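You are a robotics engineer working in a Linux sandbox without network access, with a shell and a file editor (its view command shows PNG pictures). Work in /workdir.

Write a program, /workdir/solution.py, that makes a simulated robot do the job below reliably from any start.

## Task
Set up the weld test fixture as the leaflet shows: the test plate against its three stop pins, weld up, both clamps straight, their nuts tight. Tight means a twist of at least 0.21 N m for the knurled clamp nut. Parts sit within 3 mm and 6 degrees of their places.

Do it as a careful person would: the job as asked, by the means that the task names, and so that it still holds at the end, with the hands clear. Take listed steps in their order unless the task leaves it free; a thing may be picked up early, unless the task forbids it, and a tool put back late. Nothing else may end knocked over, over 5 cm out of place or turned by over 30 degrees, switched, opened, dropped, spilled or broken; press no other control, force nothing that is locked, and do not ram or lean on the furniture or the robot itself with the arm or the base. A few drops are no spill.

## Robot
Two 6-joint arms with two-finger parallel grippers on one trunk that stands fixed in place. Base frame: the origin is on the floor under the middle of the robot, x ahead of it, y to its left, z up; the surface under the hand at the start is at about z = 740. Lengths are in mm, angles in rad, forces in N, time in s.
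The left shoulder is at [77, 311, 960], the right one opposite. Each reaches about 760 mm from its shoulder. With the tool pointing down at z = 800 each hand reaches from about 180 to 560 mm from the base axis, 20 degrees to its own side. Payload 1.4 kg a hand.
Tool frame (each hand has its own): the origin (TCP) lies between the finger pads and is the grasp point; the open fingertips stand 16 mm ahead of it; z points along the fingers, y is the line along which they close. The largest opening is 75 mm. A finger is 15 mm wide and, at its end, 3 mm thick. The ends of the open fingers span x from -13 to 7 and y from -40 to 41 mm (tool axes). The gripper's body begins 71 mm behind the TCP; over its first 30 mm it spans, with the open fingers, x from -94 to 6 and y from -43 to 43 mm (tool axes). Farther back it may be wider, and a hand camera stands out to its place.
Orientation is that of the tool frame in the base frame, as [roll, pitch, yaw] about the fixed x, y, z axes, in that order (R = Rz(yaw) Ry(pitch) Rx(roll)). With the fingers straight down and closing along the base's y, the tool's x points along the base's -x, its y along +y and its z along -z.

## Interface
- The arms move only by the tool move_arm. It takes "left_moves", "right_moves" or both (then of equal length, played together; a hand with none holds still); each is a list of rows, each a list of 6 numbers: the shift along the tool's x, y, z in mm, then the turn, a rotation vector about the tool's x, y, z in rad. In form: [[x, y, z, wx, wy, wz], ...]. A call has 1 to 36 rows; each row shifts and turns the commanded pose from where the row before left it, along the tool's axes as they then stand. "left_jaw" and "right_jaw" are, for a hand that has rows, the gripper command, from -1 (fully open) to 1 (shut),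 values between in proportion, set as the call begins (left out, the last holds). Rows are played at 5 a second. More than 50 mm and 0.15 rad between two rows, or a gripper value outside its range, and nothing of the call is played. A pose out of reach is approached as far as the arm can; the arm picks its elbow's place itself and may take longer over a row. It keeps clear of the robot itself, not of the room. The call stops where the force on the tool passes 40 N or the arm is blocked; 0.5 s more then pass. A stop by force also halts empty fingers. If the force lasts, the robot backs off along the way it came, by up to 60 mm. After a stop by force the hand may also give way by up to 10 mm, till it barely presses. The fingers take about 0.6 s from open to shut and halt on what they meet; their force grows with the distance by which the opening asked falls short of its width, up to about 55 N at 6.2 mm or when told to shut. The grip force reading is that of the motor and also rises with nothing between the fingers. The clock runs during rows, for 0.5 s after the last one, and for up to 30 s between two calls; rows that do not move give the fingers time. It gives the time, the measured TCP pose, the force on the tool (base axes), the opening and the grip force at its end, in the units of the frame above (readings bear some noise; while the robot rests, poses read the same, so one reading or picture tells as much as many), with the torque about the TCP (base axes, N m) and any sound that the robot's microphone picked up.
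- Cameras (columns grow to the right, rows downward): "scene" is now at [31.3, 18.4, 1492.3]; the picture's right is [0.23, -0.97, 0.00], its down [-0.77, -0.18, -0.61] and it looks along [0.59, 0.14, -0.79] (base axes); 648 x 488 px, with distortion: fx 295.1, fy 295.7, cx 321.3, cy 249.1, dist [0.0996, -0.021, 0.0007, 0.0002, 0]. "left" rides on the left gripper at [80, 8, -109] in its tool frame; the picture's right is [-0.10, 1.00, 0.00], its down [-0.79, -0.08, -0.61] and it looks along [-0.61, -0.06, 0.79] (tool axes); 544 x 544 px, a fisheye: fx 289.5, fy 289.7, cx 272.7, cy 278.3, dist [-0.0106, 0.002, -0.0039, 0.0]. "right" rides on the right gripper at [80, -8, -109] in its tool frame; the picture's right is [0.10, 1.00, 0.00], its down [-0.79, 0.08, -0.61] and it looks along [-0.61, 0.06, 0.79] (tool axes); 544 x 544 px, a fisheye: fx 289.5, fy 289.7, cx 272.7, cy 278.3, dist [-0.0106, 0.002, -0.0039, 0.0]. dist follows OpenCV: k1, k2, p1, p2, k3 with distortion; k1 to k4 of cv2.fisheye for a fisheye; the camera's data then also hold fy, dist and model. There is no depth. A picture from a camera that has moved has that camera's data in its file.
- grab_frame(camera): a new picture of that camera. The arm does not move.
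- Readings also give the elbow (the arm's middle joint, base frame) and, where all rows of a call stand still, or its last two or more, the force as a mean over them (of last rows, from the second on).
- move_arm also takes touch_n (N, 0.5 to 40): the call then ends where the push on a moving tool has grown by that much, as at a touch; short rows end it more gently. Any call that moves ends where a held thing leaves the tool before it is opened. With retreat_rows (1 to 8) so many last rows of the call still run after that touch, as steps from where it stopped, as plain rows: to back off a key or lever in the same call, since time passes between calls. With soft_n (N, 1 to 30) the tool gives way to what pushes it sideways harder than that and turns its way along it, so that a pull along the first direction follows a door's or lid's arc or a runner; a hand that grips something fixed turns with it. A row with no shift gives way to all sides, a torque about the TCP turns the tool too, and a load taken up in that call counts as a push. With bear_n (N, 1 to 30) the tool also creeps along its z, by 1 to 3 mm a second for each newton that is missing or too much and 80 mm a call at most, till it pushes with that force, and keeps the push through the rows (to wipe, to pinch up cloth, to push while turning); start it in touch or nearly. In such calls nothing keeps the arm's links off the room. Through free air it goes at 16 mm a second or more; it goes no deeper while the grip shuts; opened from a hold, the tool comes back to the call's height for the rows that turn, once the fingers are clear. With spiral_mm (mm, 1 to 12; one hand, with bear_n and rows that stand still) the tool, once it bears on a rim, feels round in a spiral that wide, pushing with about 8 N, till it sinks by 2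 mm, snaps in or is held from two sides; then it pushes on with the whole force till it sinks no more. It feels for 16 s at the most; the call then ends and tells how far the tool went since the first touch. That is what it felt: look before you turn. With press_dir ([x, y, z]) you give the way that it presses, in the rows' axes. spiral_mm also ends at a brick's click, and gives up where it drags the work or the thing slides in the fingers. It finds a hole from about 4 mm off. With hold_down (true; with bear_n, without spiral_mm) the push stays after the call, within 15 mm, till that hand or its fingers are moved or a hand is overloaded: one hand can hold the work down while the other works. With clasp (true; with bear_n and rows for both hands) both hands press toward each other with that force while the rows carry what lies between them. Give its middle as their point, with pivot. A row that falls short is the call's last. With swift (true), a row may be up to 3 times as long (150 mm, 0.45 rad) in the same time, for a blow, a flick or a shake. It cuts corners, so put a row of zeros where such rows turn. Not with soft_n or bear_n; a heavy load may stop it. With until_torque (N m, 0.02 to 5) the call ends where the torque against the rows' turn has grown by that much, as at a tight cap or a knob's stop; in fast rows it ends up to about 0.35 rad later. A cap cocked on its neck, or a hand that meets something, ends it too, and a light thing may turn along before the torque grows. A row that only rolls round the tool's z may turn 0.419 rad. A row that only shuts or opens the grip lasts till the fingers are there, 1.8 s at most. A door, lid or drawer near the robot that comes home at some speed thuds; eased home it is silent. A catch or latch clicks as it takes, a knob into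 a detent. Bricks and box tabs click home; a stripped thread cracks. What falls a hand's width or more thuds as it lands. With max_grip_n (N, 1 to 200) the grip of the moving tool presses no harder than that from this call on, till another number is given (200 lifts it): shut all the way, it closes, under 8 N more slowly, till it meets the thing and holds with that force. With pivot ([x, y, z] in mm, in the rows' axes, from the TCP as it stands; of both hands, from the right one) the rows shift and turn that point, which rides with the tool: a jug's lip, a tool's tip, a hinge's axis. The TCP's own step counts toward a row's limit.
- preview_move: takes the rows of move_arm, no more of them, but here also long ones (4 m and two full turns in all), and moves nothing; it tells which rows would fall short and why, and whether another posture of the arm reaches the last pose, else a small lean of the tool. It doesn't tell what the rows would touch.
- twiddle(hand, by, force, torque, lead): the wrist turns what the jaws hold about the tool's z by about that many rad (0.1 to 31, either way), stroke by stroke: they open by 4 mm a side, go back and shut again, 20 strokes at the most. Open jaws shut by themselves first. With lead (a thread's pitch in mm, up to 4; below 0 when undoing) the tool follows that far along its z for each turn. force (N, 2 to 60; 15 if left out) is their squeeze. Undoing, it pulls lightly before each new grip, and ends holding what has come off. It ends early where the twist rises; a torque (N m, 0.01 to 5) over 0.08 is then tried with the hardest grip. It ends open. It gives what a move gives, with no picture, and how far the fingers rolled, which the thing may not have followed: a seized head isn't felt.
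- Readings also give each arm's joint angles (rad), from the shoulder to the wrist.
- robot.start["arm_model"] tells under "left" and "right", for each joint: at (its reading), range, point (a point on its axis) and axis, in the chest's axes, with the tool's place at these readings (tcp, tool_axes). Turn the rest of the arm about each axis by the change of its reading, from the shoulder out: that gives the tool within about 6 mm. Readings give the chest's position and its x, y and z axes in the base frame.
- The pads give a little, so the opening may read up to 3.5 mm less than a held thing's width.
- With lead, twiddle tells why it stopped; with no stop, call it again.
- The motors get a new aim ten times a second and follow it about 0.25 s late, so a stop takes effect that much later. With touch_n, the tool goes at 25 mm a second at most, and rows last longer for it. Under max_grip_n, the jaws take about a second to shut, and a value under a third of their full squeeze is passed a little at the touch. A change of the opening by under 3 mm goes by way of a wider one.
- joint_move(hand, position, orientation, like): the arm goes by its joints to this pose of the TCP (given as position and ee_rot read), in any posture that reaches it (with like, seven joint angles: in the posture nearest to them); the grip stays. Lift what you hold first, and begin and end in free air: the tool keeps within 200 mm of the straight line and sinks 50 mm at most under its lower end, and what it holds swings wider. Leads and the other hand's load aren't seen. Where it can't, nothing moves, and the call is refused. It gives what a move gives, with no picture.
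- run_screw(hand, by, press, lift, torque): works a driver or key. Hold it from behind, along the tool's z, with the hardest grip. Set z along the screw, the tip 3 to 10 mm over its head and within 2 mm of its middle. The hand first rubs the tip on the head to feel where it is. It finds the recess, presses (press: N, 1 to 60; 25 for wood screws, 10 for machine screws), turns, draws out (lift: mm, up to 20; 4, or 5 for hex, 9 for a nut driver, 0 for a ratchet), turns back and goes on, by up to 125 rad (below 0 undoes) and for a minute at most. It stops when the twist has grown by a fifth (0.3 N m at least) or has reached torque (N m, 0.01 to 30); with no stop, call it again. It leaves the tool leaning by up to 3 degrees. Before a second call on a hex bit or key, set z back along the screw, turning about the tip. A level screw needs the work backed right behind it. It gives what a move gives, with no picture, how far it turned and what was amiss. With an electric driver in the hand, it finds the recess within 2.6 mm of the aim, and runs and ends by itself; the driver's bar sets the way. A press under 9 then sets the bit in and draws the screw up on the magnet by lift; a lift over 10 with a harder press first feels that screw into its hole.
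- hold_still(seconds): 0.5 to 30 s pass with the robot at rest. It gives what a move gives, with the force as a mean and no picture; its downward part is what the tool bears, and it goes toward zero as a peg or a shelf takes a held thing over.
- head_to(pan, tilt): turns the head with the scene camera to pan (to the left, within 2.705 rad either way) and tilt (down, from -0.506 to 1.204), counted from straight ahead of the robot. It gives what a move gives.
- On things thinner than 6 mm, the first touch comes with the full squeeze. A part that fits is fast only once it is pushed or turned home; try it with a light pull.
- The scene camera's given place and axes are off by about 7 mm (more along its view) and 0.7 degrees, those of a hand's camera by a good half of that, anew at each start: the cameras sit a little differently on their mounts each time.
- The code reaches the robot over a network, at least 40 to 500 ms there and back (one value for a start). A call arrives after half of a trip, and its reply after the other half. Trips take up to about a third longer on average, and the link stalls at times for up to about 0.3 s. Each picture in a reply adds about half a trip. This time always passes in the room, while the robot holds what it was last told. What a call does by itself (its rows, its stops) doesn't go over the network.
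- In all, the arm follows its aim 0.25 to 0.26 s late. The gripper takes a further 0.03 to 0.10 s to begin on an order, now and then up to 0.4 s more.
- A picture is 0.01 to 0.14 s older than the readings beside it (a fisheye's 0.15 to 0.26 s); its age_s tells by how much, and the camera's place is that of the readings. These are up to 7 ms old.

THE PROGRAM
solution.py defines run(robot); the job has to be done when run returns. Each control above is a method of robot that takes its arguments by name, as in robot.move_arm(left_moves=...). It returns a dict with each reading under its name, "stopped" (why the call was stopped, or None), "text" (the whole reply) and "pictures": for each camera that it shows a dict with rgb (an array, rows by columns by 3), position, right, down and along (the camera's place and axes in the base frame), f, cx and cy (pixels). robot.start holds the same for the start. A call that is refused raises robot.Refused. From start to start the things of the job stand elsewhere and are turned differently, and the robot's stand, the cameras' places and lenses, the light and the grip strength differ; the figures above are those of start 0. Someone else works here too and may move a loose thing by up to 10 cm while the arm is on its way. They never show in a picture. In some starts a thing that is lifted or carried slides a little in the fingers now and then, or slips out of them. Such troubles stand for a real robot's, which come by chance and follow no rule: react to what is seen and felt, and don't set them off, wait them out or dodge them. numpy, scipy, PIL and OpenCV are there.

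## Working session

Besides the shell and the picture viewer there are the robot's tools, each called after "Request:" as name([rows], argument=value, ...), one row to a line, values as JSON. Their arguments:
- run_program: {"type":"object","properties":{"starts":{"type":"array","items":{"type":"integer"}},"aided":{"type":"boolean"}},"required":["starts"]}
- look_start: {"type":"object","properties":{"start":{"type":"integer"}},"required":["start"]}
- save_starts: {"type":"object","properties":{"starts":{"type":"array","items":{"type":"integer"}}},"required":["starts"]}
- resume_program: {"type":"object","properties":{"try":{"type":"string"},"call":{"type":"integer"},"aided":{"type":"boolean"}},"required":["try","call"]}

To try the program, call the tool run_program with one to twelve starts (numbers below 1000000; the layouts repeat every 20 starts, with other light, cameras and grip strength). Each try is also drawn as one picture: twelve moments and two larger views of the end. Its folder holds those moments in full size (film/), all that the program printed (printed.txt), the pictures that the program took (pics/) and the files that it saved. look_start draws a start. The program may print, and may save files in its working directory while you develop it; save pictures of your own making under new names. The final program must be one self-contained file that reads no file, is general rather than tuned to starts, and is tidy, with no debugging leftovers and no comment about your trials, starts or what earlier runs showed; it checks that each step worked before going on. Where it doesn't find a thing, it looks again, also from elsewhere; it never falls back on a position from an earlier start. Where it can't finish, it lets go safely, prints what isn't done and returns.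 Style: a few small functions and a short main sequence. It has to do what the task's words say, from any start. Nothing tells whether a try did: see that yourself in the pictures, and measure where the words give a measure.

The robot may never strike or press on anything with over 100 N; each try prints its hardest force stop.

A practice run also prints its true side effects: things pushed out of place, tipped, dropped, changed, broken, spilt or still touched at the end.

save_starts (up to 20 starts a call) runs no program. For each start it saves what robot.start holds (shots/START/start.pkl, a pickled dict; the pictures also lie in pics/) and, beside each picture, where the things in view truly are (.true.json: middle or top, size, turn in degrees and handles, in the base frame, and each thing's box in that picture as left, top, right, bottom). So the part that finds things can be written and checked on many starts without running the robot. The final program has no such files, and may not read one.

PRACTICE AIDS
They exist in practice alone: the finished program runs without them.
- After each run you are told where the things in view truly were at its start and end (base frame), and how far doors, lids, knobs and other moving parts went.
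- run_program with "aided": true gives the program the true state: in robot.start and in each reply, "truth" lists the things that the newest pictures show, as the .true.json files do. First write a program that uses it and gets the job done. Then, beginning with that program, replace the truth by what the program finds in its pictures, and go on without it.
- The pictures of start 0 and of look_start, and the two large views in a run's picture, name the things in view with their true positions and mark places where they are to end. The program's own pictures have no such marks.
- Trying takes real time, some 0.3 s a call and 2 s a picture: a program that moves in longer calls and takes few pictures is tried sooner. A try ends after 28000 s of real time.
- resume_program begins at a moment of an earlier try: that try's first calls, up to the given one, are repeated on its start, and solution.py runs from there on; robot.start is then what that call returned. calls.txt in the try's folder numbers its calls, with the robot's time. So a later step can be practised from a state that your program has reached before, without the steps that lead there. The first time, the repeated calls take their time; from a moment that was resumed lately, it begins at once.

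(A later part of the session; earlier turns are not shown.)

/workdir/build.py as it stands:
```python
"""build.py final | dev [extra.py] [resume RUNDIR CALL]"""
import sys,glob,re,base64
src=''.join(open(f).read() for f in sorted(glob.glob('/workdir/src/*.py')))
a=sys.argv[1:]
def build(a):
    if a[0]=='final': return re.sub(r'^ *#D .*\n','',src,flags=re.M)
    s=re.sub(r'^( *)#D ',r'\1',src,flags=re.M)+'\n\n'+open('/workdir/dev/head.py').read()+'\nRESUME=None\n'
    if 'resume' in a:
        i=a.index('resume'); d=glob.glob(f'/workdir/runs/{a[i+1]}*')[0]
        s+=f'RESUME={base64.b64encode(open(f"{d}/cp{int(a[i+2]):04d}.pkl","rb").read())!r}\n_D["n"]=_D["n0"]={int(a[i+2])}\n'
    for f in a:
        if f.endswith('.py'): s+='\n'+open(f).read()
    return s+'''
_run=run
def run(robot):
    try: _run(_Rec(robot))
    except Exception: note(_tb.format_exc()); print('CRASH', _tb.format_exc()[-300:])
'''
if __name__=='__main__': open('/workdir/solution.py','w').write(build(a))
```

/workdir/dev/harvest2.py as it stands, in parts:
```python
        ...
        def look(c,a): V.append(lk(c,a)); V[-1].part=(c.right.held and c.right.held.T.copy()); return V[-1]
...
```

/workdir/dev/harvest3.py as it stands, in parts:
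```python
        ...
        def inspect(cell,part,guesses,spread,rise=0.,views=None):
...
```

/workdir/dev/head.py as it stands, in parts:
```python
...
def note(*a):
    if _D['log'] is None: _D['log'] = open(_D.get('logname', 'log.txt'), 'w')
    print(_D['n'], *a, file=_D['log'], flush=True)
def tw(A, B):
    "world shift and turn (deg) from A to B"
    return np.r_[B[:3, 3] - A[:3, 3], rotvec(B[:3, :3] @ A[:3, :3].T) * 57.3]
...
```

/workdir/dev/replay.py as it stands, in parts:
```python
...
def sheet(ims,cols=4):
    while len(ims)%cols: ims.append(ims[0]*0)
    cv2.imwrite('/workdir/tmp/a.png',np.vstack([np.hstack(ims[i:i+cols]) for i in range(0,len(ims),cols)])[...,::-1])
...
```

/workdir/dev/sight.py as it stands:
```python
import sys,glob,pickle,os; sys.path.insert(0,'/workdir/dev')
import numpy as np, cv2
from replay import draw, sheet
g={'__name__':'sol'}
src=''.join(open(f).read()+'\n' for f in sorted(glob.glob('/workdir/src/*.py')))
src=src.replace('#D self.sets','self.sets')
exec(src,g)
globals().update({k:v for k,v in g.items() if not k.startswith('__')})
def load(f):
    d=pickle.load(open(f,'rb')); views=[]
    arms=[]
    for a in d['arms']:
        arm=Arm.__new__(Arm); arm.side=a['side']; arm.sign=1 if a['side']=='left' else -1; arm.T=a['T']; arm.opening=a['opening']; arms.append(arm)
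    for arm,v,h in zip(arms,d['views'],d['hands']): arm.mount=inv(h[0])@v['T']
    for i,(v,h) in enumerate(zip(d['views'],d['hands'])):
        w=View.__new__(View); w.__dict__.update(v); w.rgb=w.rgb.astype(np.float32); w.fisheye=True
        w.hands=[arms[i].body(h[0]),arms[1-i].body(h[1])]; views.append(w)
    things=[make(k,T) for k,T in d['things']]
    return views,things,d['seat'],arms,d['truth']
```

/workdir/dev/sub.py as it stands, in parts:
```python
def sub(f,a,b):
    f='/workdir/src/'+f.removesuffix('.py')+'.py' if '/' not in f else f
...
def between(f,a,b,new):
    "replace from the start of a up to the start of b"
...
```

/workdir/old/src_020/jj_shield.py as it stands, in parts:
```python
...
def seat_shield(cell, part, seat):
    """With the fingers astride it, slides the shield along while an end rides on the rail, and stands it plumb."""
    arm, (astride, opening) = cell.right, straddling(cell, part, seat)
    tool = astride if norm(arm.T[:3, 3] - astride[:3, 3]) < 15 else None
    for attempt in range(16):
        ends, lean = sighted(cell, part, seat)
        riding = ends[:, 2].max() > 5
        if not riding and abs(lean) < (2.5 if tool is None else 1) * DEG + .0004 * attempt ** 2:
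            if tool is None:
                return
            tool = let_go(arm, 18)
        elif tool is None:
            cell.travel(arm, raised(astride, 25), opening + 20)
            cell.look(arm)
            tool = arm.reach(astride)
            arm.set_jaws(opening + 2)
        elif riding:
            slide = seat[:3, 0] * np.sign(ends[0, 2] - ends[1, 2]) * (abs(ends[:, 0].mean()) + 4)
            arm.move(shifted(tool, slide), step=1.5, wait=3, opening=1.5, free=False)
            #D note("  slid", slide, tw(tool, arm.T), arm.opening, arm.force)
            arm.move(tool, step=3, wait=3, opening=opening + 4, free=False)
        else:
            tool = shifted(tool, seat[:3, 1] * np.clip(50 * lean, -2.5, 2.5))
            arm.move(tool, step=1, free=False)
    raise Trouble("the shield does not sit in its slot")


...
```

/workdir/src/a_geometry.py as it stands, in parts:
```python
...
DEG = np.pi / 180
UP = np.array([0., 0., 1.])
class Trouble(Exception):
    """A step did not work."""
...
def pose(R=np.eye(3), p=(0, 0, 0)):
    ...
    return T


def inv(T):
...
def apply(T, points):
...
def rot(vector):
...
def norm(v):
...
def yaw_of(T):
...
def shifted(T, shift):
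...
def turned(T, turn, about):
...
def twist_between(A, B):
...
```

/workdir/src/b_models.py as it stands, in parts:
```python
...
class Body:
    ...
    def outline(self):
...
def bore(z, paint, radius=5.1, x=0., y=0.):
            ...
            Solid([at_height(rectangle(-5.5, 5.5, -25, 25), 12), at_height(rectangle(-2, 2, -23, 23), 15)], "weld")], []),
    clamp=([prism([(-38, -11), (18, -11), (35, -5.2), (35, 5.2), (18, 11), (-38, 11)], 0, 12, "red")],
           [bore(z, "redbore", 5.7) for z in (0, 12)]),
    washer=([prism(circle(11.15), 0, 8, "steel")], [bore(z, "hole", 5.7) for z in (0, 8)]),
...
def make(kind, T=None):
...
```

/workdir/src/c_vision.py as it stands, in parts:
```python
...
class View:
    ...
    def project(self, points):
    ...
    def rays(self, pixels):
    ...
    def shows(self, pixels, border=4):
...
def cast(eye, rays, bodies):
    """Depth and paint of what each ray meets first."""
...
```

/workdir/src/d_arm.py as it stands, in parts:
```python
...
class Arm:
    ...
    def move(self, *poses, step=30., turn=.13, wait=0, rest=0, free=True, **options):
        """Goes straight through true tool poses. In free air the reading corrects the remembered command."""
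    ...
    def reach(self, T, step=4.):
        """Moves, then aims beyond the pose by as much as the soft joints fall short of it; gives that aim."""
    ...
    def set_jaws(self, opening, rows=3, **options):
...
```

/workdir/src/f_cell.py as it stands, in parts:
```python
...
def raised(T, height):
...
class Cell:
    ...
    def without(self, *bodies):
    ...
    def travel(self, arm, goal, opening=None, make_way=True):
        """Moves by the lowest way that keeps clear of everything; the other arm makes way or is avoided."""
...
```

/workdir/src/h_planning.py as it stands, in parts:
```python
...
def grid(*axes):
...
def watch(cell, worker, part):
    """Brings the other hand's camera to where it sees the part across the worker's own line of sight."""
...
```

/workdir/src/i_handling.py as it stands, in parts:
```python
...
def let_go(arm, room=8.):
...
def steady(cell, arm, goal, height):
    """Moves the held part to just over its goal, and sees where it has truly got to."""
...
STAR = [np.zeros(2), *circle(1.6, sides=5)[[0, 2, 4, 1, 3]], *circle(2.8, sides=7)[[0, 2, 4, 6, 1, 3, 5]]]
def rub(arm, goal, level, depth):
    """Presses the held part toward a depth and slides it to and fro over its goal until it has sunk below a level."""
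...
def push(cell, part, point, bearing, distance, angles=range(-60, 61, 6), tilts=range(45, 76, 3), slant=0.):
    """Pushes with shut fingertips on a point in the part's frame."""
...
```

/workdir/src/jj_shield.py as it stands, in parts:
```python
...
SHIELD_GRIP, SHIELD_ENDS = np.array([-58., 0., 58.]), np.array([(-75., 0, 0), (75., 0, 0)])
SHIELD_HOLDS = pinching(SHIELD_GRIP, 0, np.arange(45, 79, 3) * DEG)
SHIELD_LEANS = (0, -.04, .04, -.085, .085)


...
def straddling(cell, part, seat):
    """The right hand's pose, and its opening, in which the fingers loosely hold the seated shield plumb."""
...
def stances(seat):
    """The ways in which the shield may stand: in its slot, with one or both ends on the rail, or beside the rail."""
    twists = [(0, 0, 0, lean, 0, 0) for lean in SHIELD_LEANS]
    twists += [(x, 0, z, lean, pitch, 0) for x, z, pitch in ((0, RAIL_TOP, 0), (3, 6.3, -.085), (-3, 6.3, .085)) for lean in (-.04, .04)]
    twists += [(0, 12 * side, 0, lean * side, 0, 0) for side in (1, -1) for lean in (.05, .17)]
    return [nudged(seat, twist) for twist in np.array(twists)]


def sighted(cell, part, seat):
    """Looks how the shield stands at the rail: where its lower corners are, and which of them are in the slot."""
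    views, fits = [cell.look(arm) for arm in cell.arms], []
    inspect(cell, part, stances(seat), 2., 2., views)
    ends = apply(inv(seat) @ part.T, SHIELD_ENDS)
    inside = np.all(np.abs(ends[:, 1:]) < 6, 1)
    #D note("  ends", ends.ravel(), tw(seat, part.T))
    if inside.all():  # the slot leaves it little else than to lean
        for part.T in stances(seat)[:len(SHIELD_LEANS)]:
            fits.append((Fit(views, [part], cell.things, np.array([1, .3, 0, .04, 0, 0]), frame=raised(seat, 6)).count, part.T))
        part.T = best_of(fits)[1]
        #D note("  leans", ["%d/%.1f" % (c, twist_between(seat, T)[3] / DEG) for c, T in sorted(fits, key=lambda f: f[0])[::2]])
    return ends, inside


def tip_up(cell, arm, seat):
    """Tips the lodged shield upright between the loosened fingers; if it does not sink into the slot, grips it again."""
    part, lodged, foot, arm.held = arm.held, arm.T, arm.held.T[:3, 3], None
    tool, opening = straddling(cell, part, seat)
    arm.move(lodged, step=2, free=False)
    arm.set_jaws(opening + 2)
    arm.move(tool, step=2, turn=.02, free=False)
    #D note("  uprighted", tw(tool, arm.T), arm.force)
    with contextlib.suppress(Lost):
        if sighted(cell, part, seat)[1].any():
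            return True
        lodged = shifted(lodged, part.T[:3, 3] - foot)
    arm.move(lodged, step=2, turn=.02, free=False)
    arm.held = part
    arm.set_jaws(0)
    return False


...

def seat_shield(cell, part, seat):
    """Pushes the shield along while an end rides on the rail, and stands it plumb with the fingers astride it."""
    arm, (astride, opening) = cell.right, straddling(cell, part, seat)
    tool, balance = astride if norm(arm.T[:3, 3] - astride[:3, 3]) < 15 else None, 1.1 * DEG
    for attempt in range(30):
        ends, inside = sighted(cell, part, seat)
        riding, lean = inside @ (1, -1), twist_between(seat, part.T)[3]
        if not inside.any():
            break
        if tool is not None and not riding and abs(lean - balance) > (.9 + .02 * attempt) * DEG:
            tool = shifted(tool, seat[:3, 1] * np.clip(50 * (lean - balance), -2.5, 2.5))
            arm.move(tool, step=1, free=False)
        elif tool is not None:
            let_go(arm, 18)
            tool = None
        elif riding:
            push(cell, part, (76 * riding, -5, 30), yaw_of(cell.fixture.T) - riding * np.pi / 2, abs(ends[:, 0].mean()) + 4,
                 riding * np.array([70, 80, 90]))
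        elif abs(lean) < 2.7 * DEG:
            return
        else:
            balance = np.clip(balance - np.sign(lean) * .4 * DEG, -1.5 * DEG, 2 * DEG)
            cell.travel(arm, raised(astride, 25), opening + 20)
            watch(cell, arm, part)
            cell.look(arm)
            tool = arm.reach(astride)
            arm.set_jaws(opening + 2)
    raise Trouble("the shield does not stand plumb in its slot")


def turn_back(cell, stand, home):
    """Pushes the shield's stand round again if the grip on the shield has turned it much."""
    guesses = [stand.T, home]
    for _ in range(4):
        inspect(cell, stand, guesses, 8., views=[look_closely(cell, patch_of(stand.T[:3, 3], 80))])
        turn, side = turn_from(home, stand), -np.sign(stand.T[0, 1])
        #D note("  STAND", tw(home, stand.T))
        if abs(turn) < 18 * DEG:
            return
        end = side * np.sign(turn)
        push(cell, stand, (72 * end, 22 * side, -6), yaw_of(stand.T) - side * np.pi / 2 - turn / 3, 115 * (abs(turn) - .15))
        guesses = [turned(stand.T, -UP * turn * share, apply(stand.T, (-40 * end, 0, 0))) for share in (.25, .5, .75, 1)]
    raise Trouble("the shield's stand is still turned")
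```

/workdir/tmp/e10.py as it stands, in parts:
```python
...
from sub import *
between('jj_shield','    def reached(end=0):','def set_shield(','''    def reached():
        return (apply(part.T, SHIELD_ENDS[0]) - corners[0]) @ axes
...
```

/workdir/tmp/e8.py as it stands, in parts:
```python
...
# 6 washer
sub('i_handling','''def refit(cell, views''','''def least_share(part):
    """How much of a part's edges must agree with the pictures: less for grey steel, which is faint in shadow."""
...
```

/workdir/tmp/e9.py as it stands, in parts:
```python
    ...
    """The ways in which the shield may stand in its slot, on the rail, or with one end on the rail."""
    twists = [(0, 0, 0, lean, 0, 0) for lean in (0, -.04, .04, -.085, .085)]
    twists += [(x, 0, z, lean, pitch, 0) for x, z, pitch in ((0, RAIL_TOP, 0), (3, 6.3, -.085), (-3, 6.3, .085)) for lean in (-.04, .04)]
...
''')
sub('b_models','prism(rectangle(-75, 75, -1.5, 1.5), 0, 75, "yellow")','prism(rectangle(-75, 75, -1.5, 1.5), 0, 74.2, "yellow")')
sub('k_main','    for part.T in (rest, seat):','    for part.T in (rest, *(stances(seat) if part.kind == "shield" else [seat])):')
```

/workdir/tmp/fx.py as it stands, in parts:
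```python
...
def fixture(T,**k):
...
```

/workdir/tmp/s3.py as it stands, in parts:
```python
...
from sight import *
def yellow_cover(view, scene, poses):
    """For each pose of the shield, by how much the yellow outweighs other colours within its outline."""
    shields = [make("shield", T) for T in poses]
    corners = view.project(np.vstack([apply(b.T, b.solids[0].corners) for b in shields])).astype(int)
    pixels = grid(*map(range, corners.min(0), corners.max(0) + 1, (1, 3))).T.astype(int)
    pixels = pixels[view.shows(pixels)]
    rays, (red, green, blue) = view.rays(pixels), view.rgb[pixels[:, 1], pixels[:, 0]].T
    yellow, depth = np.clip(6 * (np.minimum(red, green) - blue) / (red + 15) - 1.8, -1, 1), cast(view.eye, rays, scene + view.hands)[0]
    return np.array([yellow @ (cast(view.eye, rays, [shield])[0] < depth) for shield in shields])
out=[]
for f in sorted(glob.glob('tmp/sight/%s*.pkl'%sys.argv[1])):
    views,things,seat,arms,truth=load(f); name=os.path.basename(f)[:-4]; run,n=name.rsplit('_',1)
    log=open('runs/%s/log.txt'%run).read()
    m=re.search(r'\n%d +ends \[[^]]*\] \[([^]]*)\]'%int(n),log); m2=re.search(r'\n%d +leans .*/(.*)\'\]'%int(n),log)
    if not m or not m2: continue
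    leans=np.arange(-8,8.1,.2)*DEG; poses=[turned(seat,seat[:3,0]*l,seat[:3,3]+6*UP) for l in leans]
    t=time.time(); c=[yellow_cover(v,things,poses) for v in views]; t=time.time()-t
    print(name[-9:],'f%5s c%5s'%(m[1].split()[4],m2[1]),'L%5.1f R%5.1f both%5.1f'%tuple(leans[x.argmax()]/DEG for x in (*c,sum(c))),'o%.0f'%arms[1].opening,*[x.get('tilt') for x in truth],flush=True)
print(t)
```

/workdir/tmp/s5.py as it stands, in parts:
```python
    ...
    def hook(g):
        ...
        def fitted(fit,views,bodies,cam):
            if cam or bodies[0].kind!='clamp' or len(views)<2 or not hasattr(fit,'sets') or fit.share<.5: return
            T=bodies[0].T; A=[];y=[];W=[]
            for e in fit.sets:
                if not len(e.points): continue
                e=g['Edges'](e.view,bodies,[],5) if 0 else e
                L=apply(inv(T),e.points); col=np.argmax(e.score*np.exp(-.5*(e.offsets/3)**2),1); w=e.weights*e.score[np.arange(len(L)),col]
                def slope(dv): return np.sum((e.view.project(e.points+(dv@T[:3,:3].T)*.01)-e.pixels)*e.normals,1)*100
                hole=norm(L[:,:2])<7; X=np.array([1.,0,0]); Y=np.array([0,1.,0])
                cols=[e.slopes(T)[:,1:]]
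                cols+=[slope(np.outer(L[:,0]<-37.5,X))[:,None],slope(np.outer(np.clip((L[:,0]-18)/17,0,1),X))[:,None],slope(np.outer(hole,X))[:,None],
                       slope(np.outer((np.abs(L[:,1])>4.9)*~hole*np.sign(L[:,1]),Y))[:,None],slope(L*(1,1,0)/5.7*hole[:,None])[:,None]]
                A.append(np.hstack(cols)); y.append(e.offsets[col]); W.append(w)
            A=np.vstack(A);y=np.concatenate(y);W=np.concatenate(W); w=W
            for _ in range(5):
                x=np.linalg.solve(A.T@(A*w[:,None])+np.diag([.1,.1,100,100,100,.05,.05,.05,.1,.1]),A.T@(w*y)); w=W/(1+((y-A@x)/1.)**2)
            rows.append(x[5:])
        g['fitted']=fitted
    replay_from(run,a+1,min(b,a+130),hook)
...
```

```bash
cd /workdir && export OMP_NUM_THREADS=1 OPENBLAS_NUM_THREADS=1; cat dev/sub.py; python3 - <<'EOF'
import sys; sys.path.insert(0,'dev')
from sub import *
between('jj_shield','def sighted(','def tip_up(','''def yellow_cover(view, scene, poses):
    """For each pose of the shield, by how much yellow outweighs the other colours within its outline."""
    shields = [make("shield", T) for T in poses]
    corners = view.project(np.vstack([apply(shield.T, shield.solids[0].corners) for shield in shields])).astype(int)
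    pixels = grid(*map(range, corners.min(0), corners.max(0) + 1, (1, 3))).T.astype(int)
    pixels = pixels[view.shows(pixels)]
    rays, (red, green, blue) = view.rays(pixels), view.rgb[pixels[:, 1], pixels[:, 0]].T
    yellow, depth = np.clip(6 * (np.minimum(red, green) - blue) / (red + 15) - 1.8, -1, 1), cast(view.eye, rays, scene + view.hands)[0]
    return np.array([yellow @ (cast(view.eye, rays, [shield])[0] < depth) for shield in shields])


def sighted(cell, part, seat):
    """Looks how the shield stands at the rail: where its lower corners are, and which of them are in the slot."""
    views = [cell.look(arm) for arm in cell.arms]
    inspect(cell, part, stances(seat), 2., 2., views)
    ends = apply(inv(seat) @ part.T, SHIELD_ENDS)
    inside = np.all(np.abs(ends[:, 1:]) < 6, 1)
    #D note("  ends", ends.ravel(), tw(seat, part.T))
    if inside.all():  # the slot leaves it little else than to lean
        poses = [turned(seat, seat[:3, 0] * lean, apply(seat, 6 * UP)) for lean in np.arange(-7, 7.1, .2) * DEG]
        part.T = poses[np.argmax(sum(yellow_cover(view, cell.without(part), poses) for view in views))]
        #D note("  leans %.1f" % (twist_between(seat, part.T)[3] / DEG))
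    return ends, inside


''')
between('jj_shield','def seat_shield(','def turn_back(','''def come_over(cell, part, astride, opening):
    """Brings the right hand over the shield's end, from where it looks along the sheet."""
    cell.travel(cell.right, raised(astride, 32), opening + 20)
    watch(cell, cell.right, part)
    cell.look(cell.right)


def seat_shield(cell, part, seat):
    """Pushes the shield along while an end rides on the rail, and stands it plumb with the fingers astride it."""
    arm, (astride, opening), balance = cell.right, straddling(cell, part, seat), 1.1 * DEG
    tool = astride if norm(arm.T[:3, 3] - astride[:3, 3]) < 15 else come_over(cell, part, astride, opening)
    for attempt in range(30):
        ends, inside = sighted(cell, part, seat)
        riding, lean = inside @ (1, -1), twist_between(seat, part.T)[3]
        if not inside.any():
            break
        if tool is not None:
            tool = shifted(tool, seat[:3, 1] * np.clip(50 * (lean - balance), -2.5, 2.5))
            if riding or abs(lean - balance) < (.7 + .02 * attempt) * DEG or norm(tool[:3, 3] - astride[:3, 3]) > 11:
                let_go(arm, 18)
                tool = None
            else:
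                arm.move(tool, step=1, free=False)
        elif riding:
            push(cell, part, (76 * riding, -5, 30), yaw_of(cell.fixture.T) - riding * np.pi / 2, abs(ends[:, 0].mean()) + 4,
                 riding * np.array([70, 80, 90]))
            come_over(cell, part, astride, opening)
        elif abs(lean) < 2.7 * DEG:
            return
        else:
            balance = np.clip(balance - np.sign(lean) * .5 * DEG, -1.5 * DEG, 2 * DEG)
            come_over(cell, part, astride, opening)
            tool = arm.reach(astride)
            arm.set_jaws(opening + 2)
    raise Trouble("the shield does not stand plumb in its slot")


''')
sub('jj_shield','''    tool = astride if norm(arm.T[:3, 3] - astride[:3, 3]) < 15 else come_over(cell, part, astride, opening)
''','''    tool = astride if norm(arm.T[:3, 3] - astride[:3, 3]) < 15 else None
    if tool is None:
        come_over(cell, part, astride, opening)
''')
sub('jj_shield','SHIELD_LEANS = (0, -.04, .04, -.085, .085)\n','')
sub('jj_shield','for lean in SHIELD_LEANS]','for lean in (0, -.04, .04, -.085, .085)]')
sub('b_models','[(-38, -11), (18, -11), (35, -5.2), (35, 5.2), (18, 11), (-38, 11)]','[(-37.6, -10.9), (18, -10.9), (34.7, -5.2), (34.7, 5.2), (18, 10.9), (-37.6, 10.9)]')
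sub('b_models','bore(z, "redbore", 5.7)','bore(z, "redbore", 5.5)')
sub('i_handling','''    for _ in range(5):
        steady(cell, arm, goal, entry + 4)
        #D note("  hover", tw(goal, part.T), arm.force)
        if rub(arm, goal, entry - 1.7, entry - 6) and rub(arm, goal, 4, -2):''','''    for aside in (STAR[0], *STAR[:6]):
        guess = shifted(goal, (*1.7 * aside, 0))
        steady(cell, arm, guess, entry + 4)
        #D note("  hover", tw(goal, part.T), arm.force)
        if rub(arm, guess, entry - 1.7, entry - 6) and rub(arm, goal, 4, -2):''')
EOF
cat > tmp/s6.py <<'EOF'
import sys; sys.path.insert(0,'dev')
from sight import *
for f in ['024_start103_0939','024_start104_0943']:
    views,things,seat,arms,truth=load('tmp/sight/%s.pkl'%f)
    poses = [turned(seat, seat[:3, 0] * lean, apply(seat, 6 * UP)) for lean in np.arange(-7, 7.1, .2) * DEG]
    print([yellow_cover(v,things,poses).argmax()*.2-7 for v in views])
    views[1].T=views[1].T@pose(rot((3,0,0))); print(yellow_cover(views[1],things,poses)[:3])
print(shifted(seat,(*1.7*STAR[1],0))[:3,3],seat[:3,3])
EOF
python3 tmp/s6.py; grep -h -A3 "straddle" runs/023_*/log.txt | head -0; grep -h "pushed" runs/02[23]_*/log.txt | head -3
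```

```text
def sub(f,a,b):
    f='/workdir/src/'+f.removesuffix('.py')+'.py' if '/' not in f else f
    s=open(f).read(); assert s.count(a)==1,(f,a,s.count(a)); open(f,'w').write(s.replace(a,b))
def between(f,a,b,new):
    "replace from the start of a up to the start of b"
    f='/workdir/src/'+f.removesuffix('.py')+'.py' if '/' not in f else f
    s=open(f).read(); assert s.count(a)==1,(f,a,s.count(a)); i=s.index(a); j=s.index(b,i+len(a)) if b else len(s); open(f,'w').write(s[:i]+new+s[j:])
[np.float64(0.6000000000000005), np.float64(3.200000000000001)]
[0. 0. 0.]
[np.float64(2.8000000000000007), np.float64(5.0)]
[0. 0. 0.]
[632.20440773   8.67187374 761.99999836] [629.18034997   8.67187374 761.99999836]
185   pushed [ 44.6 -13.9   0.1  -0.1   0.5  -0.3] [-4.9  0.1  2.5]
159   pushed [35.9 15.1 -0.4 -0.2  0.4 -0.2] [-4.8 -1.1  1.4]
149   pushed [54.8 35.7 -1.  -0.2  0.5  0.1] [-6.7 -1.7  1.3]
```

```bash
cd /workdir && python3 - <<'EOF'
import sys; sys.path.insert(0,'dev')
from sub import *
sub('jj_shield','norm(tool[:3, 3] - astride[:3, 3]) > 11:','abs(seat[:3, 1] @ (tool - astride)[:3, 3]) > 10:')
EOF
python3 build.py dev && python3 -c "import ast;ast.parse(open('solution.py').read())"
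```

```text
(no output)
```

Request:
run_program(starts=[112,113,114,115,116,117,118,119,120,121,123,124])

```text
start 112: the program ran to its end; ended at 2006 s after 908 calls; force stops 0; side effects: none; picture: runs/025_start112/film.png
truly, at the start (base frame, mm): rest button middle [375.0, 319.0, 763.0], turned -69.0 degrees; rest button middle [390.0, 280.0, 763.0], turned -69.0 degrees; rest button middle [405.0, 241.0, 763.0], turned -69.0 degrees; stop pin middle [421.0, 202.0, 767.0], turned -69.0 degrees; stop pin middle [421.0, 337.0, 767.0], turned -69.0 degrees; stop pin middle [436.0, 298.0, 767.0], turned -69.0 degrees; heel post middle [452.0, 259.0, 769.0], turned -69.0 degrees; heel post middle [467.0, 220.0, 769.0], turned -69.0 degrees; welded test plate middle [667.0, 303.0, 747.0], turned -65.0 degrees; strap clamp middle [461.0, -175.0, 746.0], turned -97.0 degrees; thick washer middle [383.0, -271.0, 744.0], turned -85.0 degrees; strap clamp middle [524.0, -207.0, 746.0], turned -69.0 degrees; thick washer middle [620.0, -172.0, 744.0], turned -59.0 degrees; spark shield middle [653.0, -295.0, 785.0], turned -76.0 degrees; knurled clamp nut middle [384.0, -372.0, 750.0], turned -18.0 degrees; knurled clamp nut middle [526.0, -357.0, 750.0], turned -7.0 degrees
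truly, at the end (base frame, mm): rest button middle [557.0, 40.0, 763.0], turned -96.0 degrees; stop pin middle [599.0, -26.0, 767.0], turned -90.0 degrees; stop pin middle [600.0, 26.0, 768.0], turned -59.0 degrees; stop pin middle [547.0, 63.0, 767.0], turned -47.0 degrees; heel post middle [566.0, -106.0, 769.0], turned -54.0 degrees; heel post middle [566.0, 106.0, 769.0], turned -111.0 degrees; welded test plate middle [567.0, -1.0, 783.0], turned -92.0 degrees; strap clamp middle [566.0, 80.0, 794.0], turned 90.0 degrees; thick washer middle [567.0, 78.0, 804.0], turned -47.0 degrees; strap clamp middle [566.0, -79.0, 794.0], turned -89.0 degrees; thick washer middle [565.0, -77.0, 804.0], turned 4.0 degrees; spark shield middle [637.0, -1.0, 799.0], turned 90.0 degrees; knurled clamp nut middle [566.0, 78.0, 818.0], turned -53.0 degrees; knurled clamp nut middle [566.0, -78.0, 818.0], turned -25.0 degrees; pin rack middle [421.0, 270.0, 751.0], turned -69.0 degrees
The fixture is set up.

start 113: the program ran to its end; ended at 1937 s after 933 calls; force stops 0; side effects: none; picture: runs/025_start113/film.png
truly, at the start (base frame, mm): rest button middle [446.0, 308.0, 763.0], turned -99.0 degrees; rest button middle [439.0, 266.0, 763.0], turned -99.0 degrees; rest button middle [433.0, 225.0, 763.0], turned -99.0 degrees; stop pin middle [427.0, 183.0, 767.0], turned -99.0 degrees; stop pin middle [495.0, 300.0, 767.0], turned -99.0 degrees; stop pin middle [489.0, 259.0, 767.0], turned -99.0 degrees; heel post middle [482.0, 217.0, 769.0], turned -99.0 degrees; heel post middle [476.0, 176.0, 769.0], turned -99.0 degrees; welded test plate middle [680.0, 283.0, 747.0], turned -49.0 degrees; strap clamp middle [528.0, -113.0, 746.0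], turned -50.0 degrees; thick washer middle [526.0, -182.0, 744.0], turned -104.0 degrees; strap clamp middle [610.0, -182.0, 746.0], turned -78.0 degrees; thick washer middle [586.0, -265.0, 744.0], turned -82.0 degrees; spark shield middle [713.0, -232.0, 785.0], turned -63.0 degrees; knurled clamp nut middle [461.0, -328.0, 750.0], turned -11.0 degrees; knurled clamp nut middle [532.0, -300.0, 750.0], turned -19.0 degrees
truly, at the end (base frame, mm): rest button middle [607.0, 90.0, 763.0], turned -72.0 degrees; stop pin middle [597.0, 113.0, 767.0], turned -144.0 degrees; stop pin middle [649.0, 24.0, 767.0], turned -126.0 degrees; heel post middle [616.0, 156.0, 769.0], turned -137.0 degrees; heel post middle [616.0, -56.0, 769.0], turned -96.0 degrees; welded test plate middle [617.0, 49.0, 783.0], turned -92.0 degrees; strap clamp middle [617.0, -29.0, 794.0], turned -89.0 degrees; thick washer middle [615.0, -28.0, 804.0], turned -88.0 degrees; strap clamp middle [617.0, 129.0, 794.0], turned 89.0 degrees; thick washer middle [617.0, 129.0, 804.0], turned -47.0 degrees; spark shield middle [687.0, 49.0, 799.0], turned 90.0 degrees; knurled clamp nut middle [616.0, 128.0, 818.0], turned -1.0 degrees; knurled clamp nut middle [616.0, -28.0, 818.0], turned -29.0 degrees; pin rack middle [461.0, 242.0, 751.0], turned -99.0 degrees
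The fixture is set up.

start 114: the program ran to its end; ended at 2003 s after 957 calls; force stops 0; side effects: none; picture: runs/025_start114/film.png
truly, at the start (base frame, mm): rest button middle [404.0, 318.0, 763.0], turned -101.0 degrees; rest button middle [396.0, 276.0, 763.0], turned -101.0 degrees; rest button middle [387.0, 235.0, 763.0], turned -101.0 degrees; stop pin middle [379.0, 194.0, 767.0], turned -101.0 degrees; stop pin middle [453.0, 308.0, 767.0], turned -101.0 degrees; stop pin middle [445.0, 267.0, 767.0], turned -101.0 degrees; heel post middle [436.0, 225.0, 769.0], turned -101.0 degrees; heel post middle [428.0, 184.0, 769.0], turned -101.0 degrees; welded test plate middle [645.0, 221.0, 747.0], turned -63.0 degrees; strap clamp middle [477.0, -175.0, 746.0], turned -113.0 degrees; thick washer middle [575.0, -354.0, 744.0], turned -61.0 degrees; strap clamp middle [554.0, -235.0, 746.0], turned -85.0 degrees; thick washer middle [519.0, -343.0, 744.0], turned -97.0 degrees; spark shield middle [642.0, -272.0, 785.0], turned -84.0 degrees; knurled clamp nut middle [420.0, -269.0, 750.0], turned -10.0 degrees; knurled clamp nut middle [449.0, -359.0, 750.0], turned 22.0 degrees
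truly, at the end (base frame, mm): rest button middle [557.0, 40.0, 763.0], turned -118.0 degrees; rest button middle [557.0, -40.0, 763.0], turned -125.0 degrees; stop pin middle [547.0, 62.0, 767.0], turned -96.0 degrees; stop pin middle [599.0, 26.0, 768.0], turned -91.0 degrees; stop pin middle [599.0, -26.0, 767.0], turned -120.0 degrees; heel post middle [566.0, 106.0, 769.0], turned -144.0 degrees; heel post middle [566.0, -106.0, 769.0], turned -102.0 degrees; welded test plate middle [567.0, -1.0, 783.0], turned -92.0 degrees; strap clamp middle [566.0, 80.0, 794.0], turned 90.0 degrees; thick washer middle [566.0, 78.0, 804.0], turned -20.0 degrees; strap clamp middle [566.0, -79.0, 794.0], turned -90.0 degrees; thick washer middle [566.0, -77.0, 804.0], turned -73.0 degrees; spark shield middle [637.0, -1.0, 799.0], turned 90.0 degrees; knurled clamp nut middle [566.0, 78.0, 818.0], turned -19.0 degrees; knurled clamp nut middle [566.0, -78.0, 818.0], turned -2.0 degrees; pin rack middle [416.0, 251.0, 751.0], turned -101.0 degrees
The fixture is set up.

start 115: the program ran to its end; ended at 2040 s after 915 calls; force stops 0; side effects: none; picture: runs/025_start115/film.png
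truly, at the start (base frame, mm): rest button middle [402.0, 319.0, 763.0], turned -75.0 degrees; rest button middle [412.0, 278.0, 763.0], turned -75.0 degrees; rest button middle [423.0, 237.0, 763.0], turned -75.0 degrees; stop pin middle [434.0, 197.0, 767.0], turned -75.0 degrees; stop pin middle [450.0, 331.0, 767.0], turned -75.0 degrees; stop pin middle [461.0, 291.0, 767.0], turned -75.0 degrees; heel post middle [471.0, 250.0, 769.0], turned -75.0 degrees; heel post middle [482.0, 209.0, 769.0], turned -75.0 degrees; welded test plate middle [640.0, 220.0, 747.0], turned -88.0 degrees; strap clamp middle [445.0, -108.0, 746.0], turned -108.0 degrees; thick washer middle [389.0, -210.0, 744.0], turned -113.0 degrees; strap clamp middle [450.0, -211.0, 746.0], turned -89.0 degrees; thick washer middle [540.0, -263.0, 744.0], turned -118.0 degrees; spark shield middle [689.0, -261.0, 785.0], turned -86.0 degrees; knurled clamp nut middle [432.0, -331.0, 750.0], turned 8.0 degrees; knurled clamp nut middle [580.0, -406.0, 750.0], turned -4.0 degrees
truly, at the end (base frame, mm): rest button middle [557.0, -40.0, 763.0], turned -121.0 degrees; rest button middle [557.0, 40.0, 763.0], turned -114.0 degrees; stop pin middle [599.0, -26.0, 767.0], turned -96.0 degrees; stop pin middle [599.0, 26.0, 768.0], turned -126.0 degrees; stop pin middle [547.0, 62.0, 767.0], turned -66.0 degrees; heel post middle [566.0, -106.0, 769.0], turned -41.0 degrees; heel post middle [566.0, 106.0, 769.0], turned -120.0 degrees; welded test plate middle [567.0, 0.0, 783.0], turned -91.0 degrees; strap clamp middle [566.0, 80.0, 794.0], turned 90.0 degrees; thick washer middle [566.0, 78.0, 804.0], turned -81.0 degrees; strap clamp middle [566.0, -79.0, 794.0], turned -90.0 degrees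; thick washer middle [566.0, -77.0, 804.0], turned -102.0 degrees; spark shield middle [637.0, -1.0, 799.0], turned -90.0 degrees; knurled clamp nut middle [566.0, 78.0, 818.0], turned -11.0 degrees; knurled clamp nut middle [566.0, -78.0, 818.0], turned -17.0 degrees; pin rack middle [442.0, 264.0, 751.0], turned -75.0 degrees
Trying again: the plate is not where it was.
The fixture is set up.

start 116: the program ran to its end; ended at 2184 s after 1030 calls; force stops 0; side effects: none; picture: runs/025_start116/film.png
truly, at the start (base frame, mm): rest button middle [417.0, 303.0, 763.0], turned -76.0 degrees; rest button middle [427.0, 262.0, 763.0], turned -76.0 degrees; rest button middle [437.0, 221.0, 763.0], turned -76.0 degrees; stop pin middle [447.0, 181.0, 767.0], turned -76.0 degrees; stop pin middle [466.0, 315.0, 767.0], turned -76.0 degrees; stop pin middle [476.0, 274.0, 767.0], turned -76.0 degrees; heel post middle [486.0, 233.0, 769.0], turned -76.0 degrees; heel post middle [496.0, 193.0, 769.0], turned -76.0 degrees; welded test plate middle [678.0, 255.0, 747.0], turned -90.0 degrees; strap clamp middle [432.0, -203.0, 746.0], turned -44.0 degrees; thick washer middle [463.0, -307.0, 744.0], turned -91.0 degrees; strap clamp middle [547.0, -230.0, 746.0], turned -70.0 degrees; thick washer middle [566.0, -304.0, 744.0], turned -66.0 degrees; spark shield middle [666.0, -302.0, 785.0], turned -71.0 degrees; knurled clamp nut middle [466.0, -401.0, 750.0], turned -22.0 degrees; knurled clamp nut middle [580.0, -355.0, 750.0], turned 24.0 degrees
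truly, at the end (base frame, mm): rest button middle [557.0, -40.0, 763.0], turned -120.0 degrees; rest button middle [557.0, 40.0, 763.0], turned -114.0 degrees; stop pin middle [598.0, -26.0, 767.0], turned -102.0 degrees; stop pin middle [599.0, 26.0, 768.0], turned -66.0 degrees; stop pin middle [547.0, 63.0, 767.0], turned -85.0 degrees; heel post middle [566.0, -106.0, 769.0], turned -60.0 degrees; heel post middle [566.0, 106.0, 769.0], turned -120.0 degrees; welded test plate middle [566.0, 0.0, 783.0], turned -91.0 degrees; strap clamp middle [567.0, 80.0, 794.0], turned 88.0 degrees; thick washer middle [567.0, 78.0, 804.0], turned -50.0 degrees; strap clamp middle [567.0, -79.0, 794.0], turned -89.0 degrees; thick washer middle [565.0, -78.0, 804.0], turned -26.0 degrees; spark shield middle [638.0, -1.0, 799.0], turned 90.0 degrees; knurled clamp nut middle [566.0, 78.0, 818.0], turned -32.0 degrees; knurled clamp nut middle [566.0, -78.0, 818.0], turned 5.0 degrees; pin rack middle [456.0, 248.0, 751.0], turned -76.0 degrees
Trying again: the plate is not where it was.
The fixture is set up.

start 117: the program ran to its end; ended at 2658 s after 1327 calls; force stops 0; side effects: none; picture: runs/025_start117/film.png
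truly, at the start (base frame, mm): rest button middle [479.0, 296.0, 763.0], turned -116.0 degrees; rest button middle [461.0, 258.0, 763.0], turned -116.0 degrees; rest button middle [442.0, 220.0, 763.0], turned -116.0 degrees; stop pin middle [424.0, 182.0, 767.0], turned -116.0 degrees; stop pin middle [524.0, 274.0, 767.0], turned -116.0 degrees; stop pin middle [506.0, 236.0, 767.0], turned -116.0 degrees; heel post middle [487.0, 198.0, 769.0], turned -116.0 degrees; heel post middle [469.0, 161.0, 769.0], turned -116.0 degrees; welded test plate middle [635.0, 260.0, 747.0], turned -74.0 degrees; strap clamp middle [387.0, -153.0, 746.0], turned -80.0 degrees; thick washer middle [566.0, -342.0, 744.0], turned -57.0 degrees; strap clamp middle [468.0, -134.0, 746.0], turned -65.0 degrees; thick washer middle [678.0, -176.0, 744.0], turned -114.0 degrees; spark shield middle [669.0, -298.0, 785.0], turned -101.0 degrees; knurled clamp nut middle [408.0, -350.0, 750.0], turned -32.0 degrees; knurled clamp nut middle [506.0, -373.0, 750.0], turned 21.0 degrees
truly, at the end (base frame, mm): rest button middle [557.0, 40.0, 763.0], turned -108.0 degrees; rest button middle [557.0, -40.0, 763.0], turned -132.0 degrees; stop pin middle [547.0, 63.0, 768.0], turned -115.0 degrees; stop pin middle [598.0, 26.0, 767.0], turned -162.0 degrees; stop pin middle [598.0, -26.0, 767.0], turned -133.0 degrees; heel post middle [566.0, 106.0, 769.0], turned -151.0 degrees; heel post middle [566.0, -106.0, 769.0], turned -120.0 degrees; welded test plate middle [566.0, 1.0, 783.0], turned -90.0 degrees; strap clamp middle [567.0, 80.0, 794.0], turned 87.0 degrees; thick washer middle [566.0, 79.0, 804.0], turned -13.0 degrees; strap clamp middle [566.0, -80.0, 794.0], turned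 -91.0 degrees; thick washer middle [565.0, -78.0, 804.0], turned 167.0 degrees; spark shield middle [637.0, -1.0, 799.0], turned -90.0 degrees; knurled clamp nut middle [566.0, 78.0, 818.0], turned -60.0 degrees; knurled clamp nut middle [566.0, -78.0, 818.0], turned 5.0 degrees; pin rack middle [474.0, 228.0, 751.0], turned -116.0 degrees
Trying again: the washer does not go in.
The fixture is set up.

start 118: the program ran to its end; ended at 2203 s after 946 calls; force stops 0; side effects: none; picture: runs/025_start118/film.png
truly, at the start (base frame, mm): rest button middle [372.0, 297.0, 763.0], turned -68.0 degrees; rest button middle [387.0, 258.0, 763.0], turned -68.0 degrees; rest button middle [403.0, 219.0, 763.0], turned -68.0 degrees; stop pin middle [419.0, 180.0, 767.0], turned -68.0 degrees; stop pin middle [418.0, 316.0, 767.0], turned -68.0 degrees; stop pin middle [434.0, 277.0, 767.0], turned -68.0 degrees; heel post middle [450.0, 238.0, 769.0], turned -68.0 degrees; heel post middle [465.0, 199.0, 769.0], turned -68.0 degrees; welded test plate middle [583.0, 313.0, 747.0], turned -60.0 degrees; strap clamp middle [449.0, -194.0, 746.0], turned -72.0 degrees; thick washer middle [503.0, -335.0, 744.0], turned -127.0 degrees; strap clamp middle [540.0, -220.0, 746.0], turned -76.0 degrees; thick washer middle [549.0, -317.0, 744.0], turned -97.0 degrees; spark shield middle [620.0, -247.0, 785.0], turned -93.0 degrees; knurled clamp nut middle [438.0, -410.0, 750.0], turned 38.0 degrees; knurled clamp nut middle [687.0, -245.0, 750.0], turned -35.0 degrees
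truly, at the end (base frame, mm): rest button middle [557.0, 40.0, 763.0], turned -100.0 degrees; stop pin middle [599.0, -26.0, 767.0], turned -78.0 degrees; stop pin middle [547.0, 62.0, 767.0], turned -47.0 degrees; heel post middle [566.0, -106.0, 769.0], turned -42.0 degrees; heel post middle [566.0, 106.0, 769.0], turned -102.0 degrees; welded test plate middle [567.0, -1.0, 783.0], turned -92.0 degrees; strap clamp middle [566.0, -79.0, 794.0], turned -88.0 degrees; thick washer middle [566.0, -78.0, 804.0], turned -105.0 degrees; strap clamp middle [567.0, 80.0, 794.0], turned 91.0 degrees; thick washer middle [566.0, 79.0, 804.0], turned -58.0 degrees; spark shield middle [638.0, -1.0, 799.0], turned -90.0 degrees; knurled clamp nut middle [566.0, 78.0, 818.0], turned 48.0 degrees; knurled clamp nut middle [566.0, -78.0, 818.0], turned -75.0 degrees; pin rack middle [419.0, 248.0, 751.0], turned -68.0 degrees
Trying again: the shield is not where it was.
The fixture is set up.

start 119: the program ran to its end; ended at 2488 s after 1042 calls; force stops 0; side effects: none; picture: runs/025_start119/film.png
truly, at the start (base frame, mm): rest button middle [472.0, 342.0, 763.0], turned -109.0 degrees; rest button middle [458.0, 302.0, 763.0], turned -109.0 degrees; rest button middle [445.0, 263.0, 763.0], turned -109.0 degrees; stop pin middle [431.0, 223.0, 767.0], turned -109.0 degrees; stop pin middle [519.0, 326.0, 767.0], turned -109.0 degrees; stop pin middle [506.0, 286.0, 767.0], turned -109.0 degrees; heel post middle [492.0, 246.0, 769.0], turned -109.0 degrees; heel post middle [478.0, 207.0, 769.0], turned -109.0 degrees; welded test plate middle [699.0, 274.0, 747.0], turned -79.0 degrees; strap clamp middle [542.0, -166.0, 746.0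], turned -77.0 degrees; thick washer middle [479.0, -197.0, 744.0], turned -78.0 degrees; strap clamp middle [601.0, -183.0, 746.0], turned -90.0 degrees; thick washer middle [599.0, -289.0, 744.0], turned -116.0 degrees; spark shield middle [700.0, -267.0, 785.0], turned -85.0 degrees; knurled clamp nut middle [412.0, -264.0, 750.0], turned -10.0 degrees; knurled clamp nut middle [487.0, -278.0, 750.0], turned 16.0 degrees
truly, at the end (base frame, mm): rest button middle [607.0, 10.0, 763.0], turned -132.0 degrees; stop pin middle [597.0, 113.0, 767.0], turned -157.0 degrees; stop pin middle [649.0, 24.0, 767.0], turned -126.0 degrees; heel post middle [616.0, 156.0, 769.0], turned -150.0 degrees; heel post middle [616.0, -56.0, 769.0], turned -102.0 degrees; welded test plate middle [617.0, 51.0, 783.0], turned -91.0 degrees; strap clamp middle [617.0, -29.0, 794.0], turned -91.0 degrees; thick washer middle [616.0, 128.0, 804.0], turned -42.0 degrees; strap clamp middle [617.0, 129.0, 794.0], turned 91.0 degrees; thick washer middle [615.0, -27.0, 804.0], turned -94.0 degrees; spark shield middle [687.0, 49.0, 799.0], turned 90.0 degrees; knurled clamp nut middle [616.0, 128.0, 818.0], turned -28.0 degrees; knurled clamp nut middle [616.0, -28.0, 818.0], turned -16.0 degrees; pin rack middle [475.0, 274.0, 751.0], turned -109.0 degrees
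Trying again: the clamp is not where it was.
The fixture is set up.

start 120: the program ran to its end; ended at 2033 s after 946 calls; force stops 0; side effects: none; picture: runs/025_start120/film.png
truly, at the start (base frame, mm): rest button middle [488.0, 308.0, 763.0], turned -116.0 degrees; rest button middle [469.0, 270.0, 763.0], turned -116.0 degrees; rest button middle [451.0, 232.0, 763.0], turned -116.0 degrees; stop pin middle [432.0, 194.0, 767.0], turned -116.0 degrees; stop pin middle [533.0, 286.0, 767.0], turned -116.0 degrees; stop pin middle [514.0, 248.0, 767.0], turned -116.0 degrees; heel post middle [496.0, 210.0, 769.0], turned -116.0 degrees; heel post middle [477.0, 173.0, 769.0], turned -116.0 degrees; welded test plate middle [721.0, 295.0, 747.0], turned -53.0 degrees; strap clamp middle [493.0, -179.0, 746.0], turned -79.0 degrees; thick washer middle [429.0, -148.0, 744.0], turned -66.0 degrees; strap clamp middle [623.0, -184.0, 746.0], turned -88.0 degrees; thick washer middle [527.0, -283.0, 744.0], turned -57.0 degrees; spark shield middle [699.0, -240.0, 785.0], turned -106.0 degrees; knurled clamp nut middle [443.0, -269.0, 750.0], turned -21.0 degrees; knurled clamp nut middle [597.0, -296.0, 750.0], turned 3.0 degrees
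truly, at the end (base frame, mm): rest button middle [607.0, 10.0, 763.0], turned -132.0 degrees; stop pin middle [597.0, 112.0, 767.0], turned -120.0 degrees; stop pin middle [649.0, 24.0, 767.0], turned -126.0 degrees; heel post middle [616.0, 156.0, 769.0], turned -150.0 degrees; heel post middle [616.0, -56.0, 769.0], turned -114.0 degrees; welded test plate middle [616.0, 50.0, 783.0], turned -90.0 degrees; strap clamp middle [617.0, 129.0, 794.0], turned 91.0 degrees; thick washer middle [616.0, 128.0, 804.0], turned -32.0 degrees; strap clamp middle [616.0, -29.0, 794.0], turned -91.0 degrees; thick washer middle [615.0, -28.0, 804.0], turned -33.0 degrees; spark shield middle [687.0, 49.0, 799.0], turned -90.0 degrees; knurled clamp nut middle [616.0, 128.0, 818.0], turned -34.0 degrees; knurled clamp nut middle [616.0, -28.0, 818.0], turned -26.0 degrees; pin rack middle [483.0, 240.0, 751.0], turned -116.0 degrees
The fixture is set up.

start 121: the program ran to its end; ended at 2457 s after 1043 calls; force stops 0; side effects: none; picture: runs/025_start121/film.png
truly, at the start (base frame, mm): rest button middle [396.0, 329.0, 763.0], turned -109.0 degrees; rest button middle [382.0, 289.0, 763.0], turned -109.0 degrees; rest button middle [369.0, 249.0, 763.0], turned -109.0 degrees; stop pin middle [355.0, 209.0, 767.0], turned -109.0 degrees; stop pin middle [443.0, 312.0, 767.0], turned -109.0 degrees; stop pin middle [429.0, 273.0, 767.0], turned -109.0 degrees; heel post middle [416.0, 233.0, 769.0], turned -109.0 degrees; heel post middle [402.0, 193.0, 769.0], turned -109.0 degrees; welded test plate middle [619.0, 363.0, 747.0], turned -80.0 degrees; strap clamp middle [388.0, -34.0, 746.0], turned -79.0 degrees; thick washer middle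 [436.0, -214.0, 744.0], turned -98.0 degrees; strap clamp middle [456.0, -11.0, 746.0], turned -104.0 degrees; thick washer middle [587.0, -95.0, 744.0], turned -119.0 degrees; spark shield middle [644.0, -200.0, 785.0], turned -87.0 degrees; knurled clamp nut middle [397.0, -267.0, 750.0], turned -21.0 degrees; knurled clamp nut middle [492.0, -289.0, 750.0], turned 28.0 degrees
truly, at the end (base frame, mm): rest button middle [557.0, 60.0, 763.0], turned 80.0 degrees; stop pin middle [547.0, 163.0, 768.0], turned -144.0 degrees; heel post middle [566.0, 206.0, 769.0], turned -174.0 degrees; heel post middle [566.0, -6.0, 769.0], turned -102.0 degrees; welded test plate middle [567.0, 100.0, 783.0], turned -92.0 degrees; strap clamp middle [567.0, 21.0, 794.0], turned -88.0 degrees; thick washer middle [567.0, 178.0, 804.0], turned -60.0 degrees; strap clamp middle [567.0, 180.0, 794.0], turned 89.0 degrees; thick washer middle [565.0, 22.0, 804.0], turned -99.0 degrees; spark shield middle [637.0, 99.0, 799.0], turned -90.0 degrees; knurled clamp nut middle [566.0, 178.0, 818.0], turned -32.0 degrees; knurled clamp nut middle [566.0, 22.0, 818.0], turned 13.0 degrees; pin rack middle [399.0, 261.0, 751.0], turned -109.0 degrees
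Trying again: the button is not where it was.
The fixture is set up.

start 123: the program ran to its end; ended at 2293 s after 1045 calls; force stops 0; side effects: none; picture: runs/025_start123/film.png
truly, at the start (base frame, mm): rest button middle [470.0, 337.0, 763.0], turned -125.0 degrees; rest button middle [446.0, 303.0, 763.0], turned -125.0 degrees; rest button middle [422.0, 269.0, 763.0], turned -125.0 degrees; stop pin middle [397.0, 234.0, 767.0], turned -125.0 degrees; stop pin middle [511.0, 308.0, 767.0], turned -125.0 degrees; stop pin middle [487.0, 274.0, 767.0], turned -125.0 degrees; heel post middle [462.0, 240.0, 769.0], turned -125.0 degrees; heel post middle [438.0, 205.0, 769.0], turned -125.0 degrees; welded test plate middle [656.0, 351.0, 747.0], turned -50.0 degrees; strap clamp middle [455.0, -95.0, 746.0], turned -73.0 degrees; thick washer middle [488.0, -285.0, 744.0], turned -123.0 degrees; strap clamp middle [565.0, -150.0, 746.0], turned -91.0 degrees; thick washer middle [580.0, -243.0, 744.0], turned -111.0 degrees; spark shield middle [651.0, -244.0, 785.0], turned -98.0 degrees; knurled clamp nut middle [406.0, -187.0, 750.0], turned 28.0 degrees; knurled clamp nut middle [425.0, -327.0, 750.0], turned 23.0 degrees
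truly, at the end (base frame, mm): stop pin middle [547.0, 112.0, 767.0], turned -135.0 degrees; stop pin middle [599.0, 76.0, 768.0], turned -156.0 degrees; stop pin middle [599.0, 24.0, 767.0], turned -169.0 degrees; heel post middle [567.0, 156.0, 769.0], turned -168.0 degrees; heel post middle [566.0, -56.0, 769.0], turned -132.0 degrees; welded test plate middle [567.0, 50.0, 783.0], turned -91.0 degrees; strap clamp middle [567.0, -29.0, 794.0], turned -92.0 degrees; thick washer middle [567.0, 128.0, 804.0], turned -85.0 degrees; strap clamp middle [566.0, 130.0, 794.0], turned 89.0 degrees; thick washer middle [566.0, -28.0, 804.0], turned -89.0 degrees; spark shield middle [636.0, 49.0, 799.0], turned -90.0 degrees; knurled clamp nut middle [566.0, 128.0, 818.0], turned 1.0 degrees; knurled clamp nut middle [566.0, -28.0, 818.0], turned 7.0 degrees; pin rack middle [455.0, 271.0, 751.0], turned -125.0 degrees
The fixture is set up.

start 124: the program ran to its end; ended at 1910 s after 941 calls; force stops 0; side effects: none; picture: runs/025_start124/film.png
truly, at the start (base frame, mm): rest button middle [485.0, 366.0, 763.0], turned -87.0 degrees; rest button middle [487.0, 324.0, 763.0], turned -87.0 degrees; rest button middle [489.0, 282.0, 763.0], turned -87.0 degrees; stop pin middle [492.0, 240.0, 767.0], turned -87.0 degrees; stop pin middle [534.0, 369.0, 767.0], turned -87.0 degrees; stop pin middle [537.0, 327.0, 767.0], turned -87.0 degrees; heel post middle [539.0, 285.0, 769.0], turned -87.0 degrees; heel post middle [542.0, 243.0, 769.0], turned -87.0 degrees; welded test plate middle [694.0, 289.0, 747.0], turned -69.0 degrees; strap clamp middle [511.0, -231.0, 746.0], turned -82.0 degrees; thick washer middle [397.0, -184.0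, 744.0], turned -55.0 degrees; strap clamp middle [574.0, -210.0, 746.0], turned -115.0 degrees; thick washer middle [572.0, -339.0, 744.0], turned -56.0 degrees; spark shield middle [657.0, -307.0, 785.0], turned -103.0 degrees; knurled clamp nut middle [557.0, -427.0, 750.0], turned 8.0 degrees; knurled clamp nut middle [495.0, -396.0, 750.0], turned -21.0 degrees
truly, at the end (base frame, mm): rest button middle [557.0, -40.0, 763.0], turned -132.0 degrees; rest button middle [557.0, 40.0, 763.0], turned -71.0 degrees; stop pin middle [599.0, -26.0, 767.0], turned -114.0 degrees; stop pin middle [599.0, 26.0, 768.0], turned -140.0 degrees; stop pin middle [547.0, 63.0, 767.0], turned -95.0 degrees; heel post middle [565.0, -106.0, 769.0], turned -60.0 degrees; heel post middle [566.0, 106.0, 769.0], turned -132.0 degrees; welded test plate middle [567.0, -1.0, 783.0], turned -92.0 degrees; strap clamp middle [567.0, 79.0, 794.0], turned 90.0 degrees; thick washer middle [566.0, 78.0, 804.0], turned -26.0 degrees; strap clamp middle [565.0, -80.0, 794.0], turned -90.0 degrees; thick washer middle [566.0, -77.0, 804.0], turned -23.0 degrees; spark shield middle [637.0, -1.0, 799.0], turned -90.0 degrees; knurled clamp nut middle [566.0, -78.0, 818.0], turned -9.0 degrees; knurled clamp nut middle [566.0, 78.0, 818.0], turned -28.0 degrees; pin rack middle [513.0, 305.0, 751.0], turned -87.0 degrees
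The fixture is set up.
```

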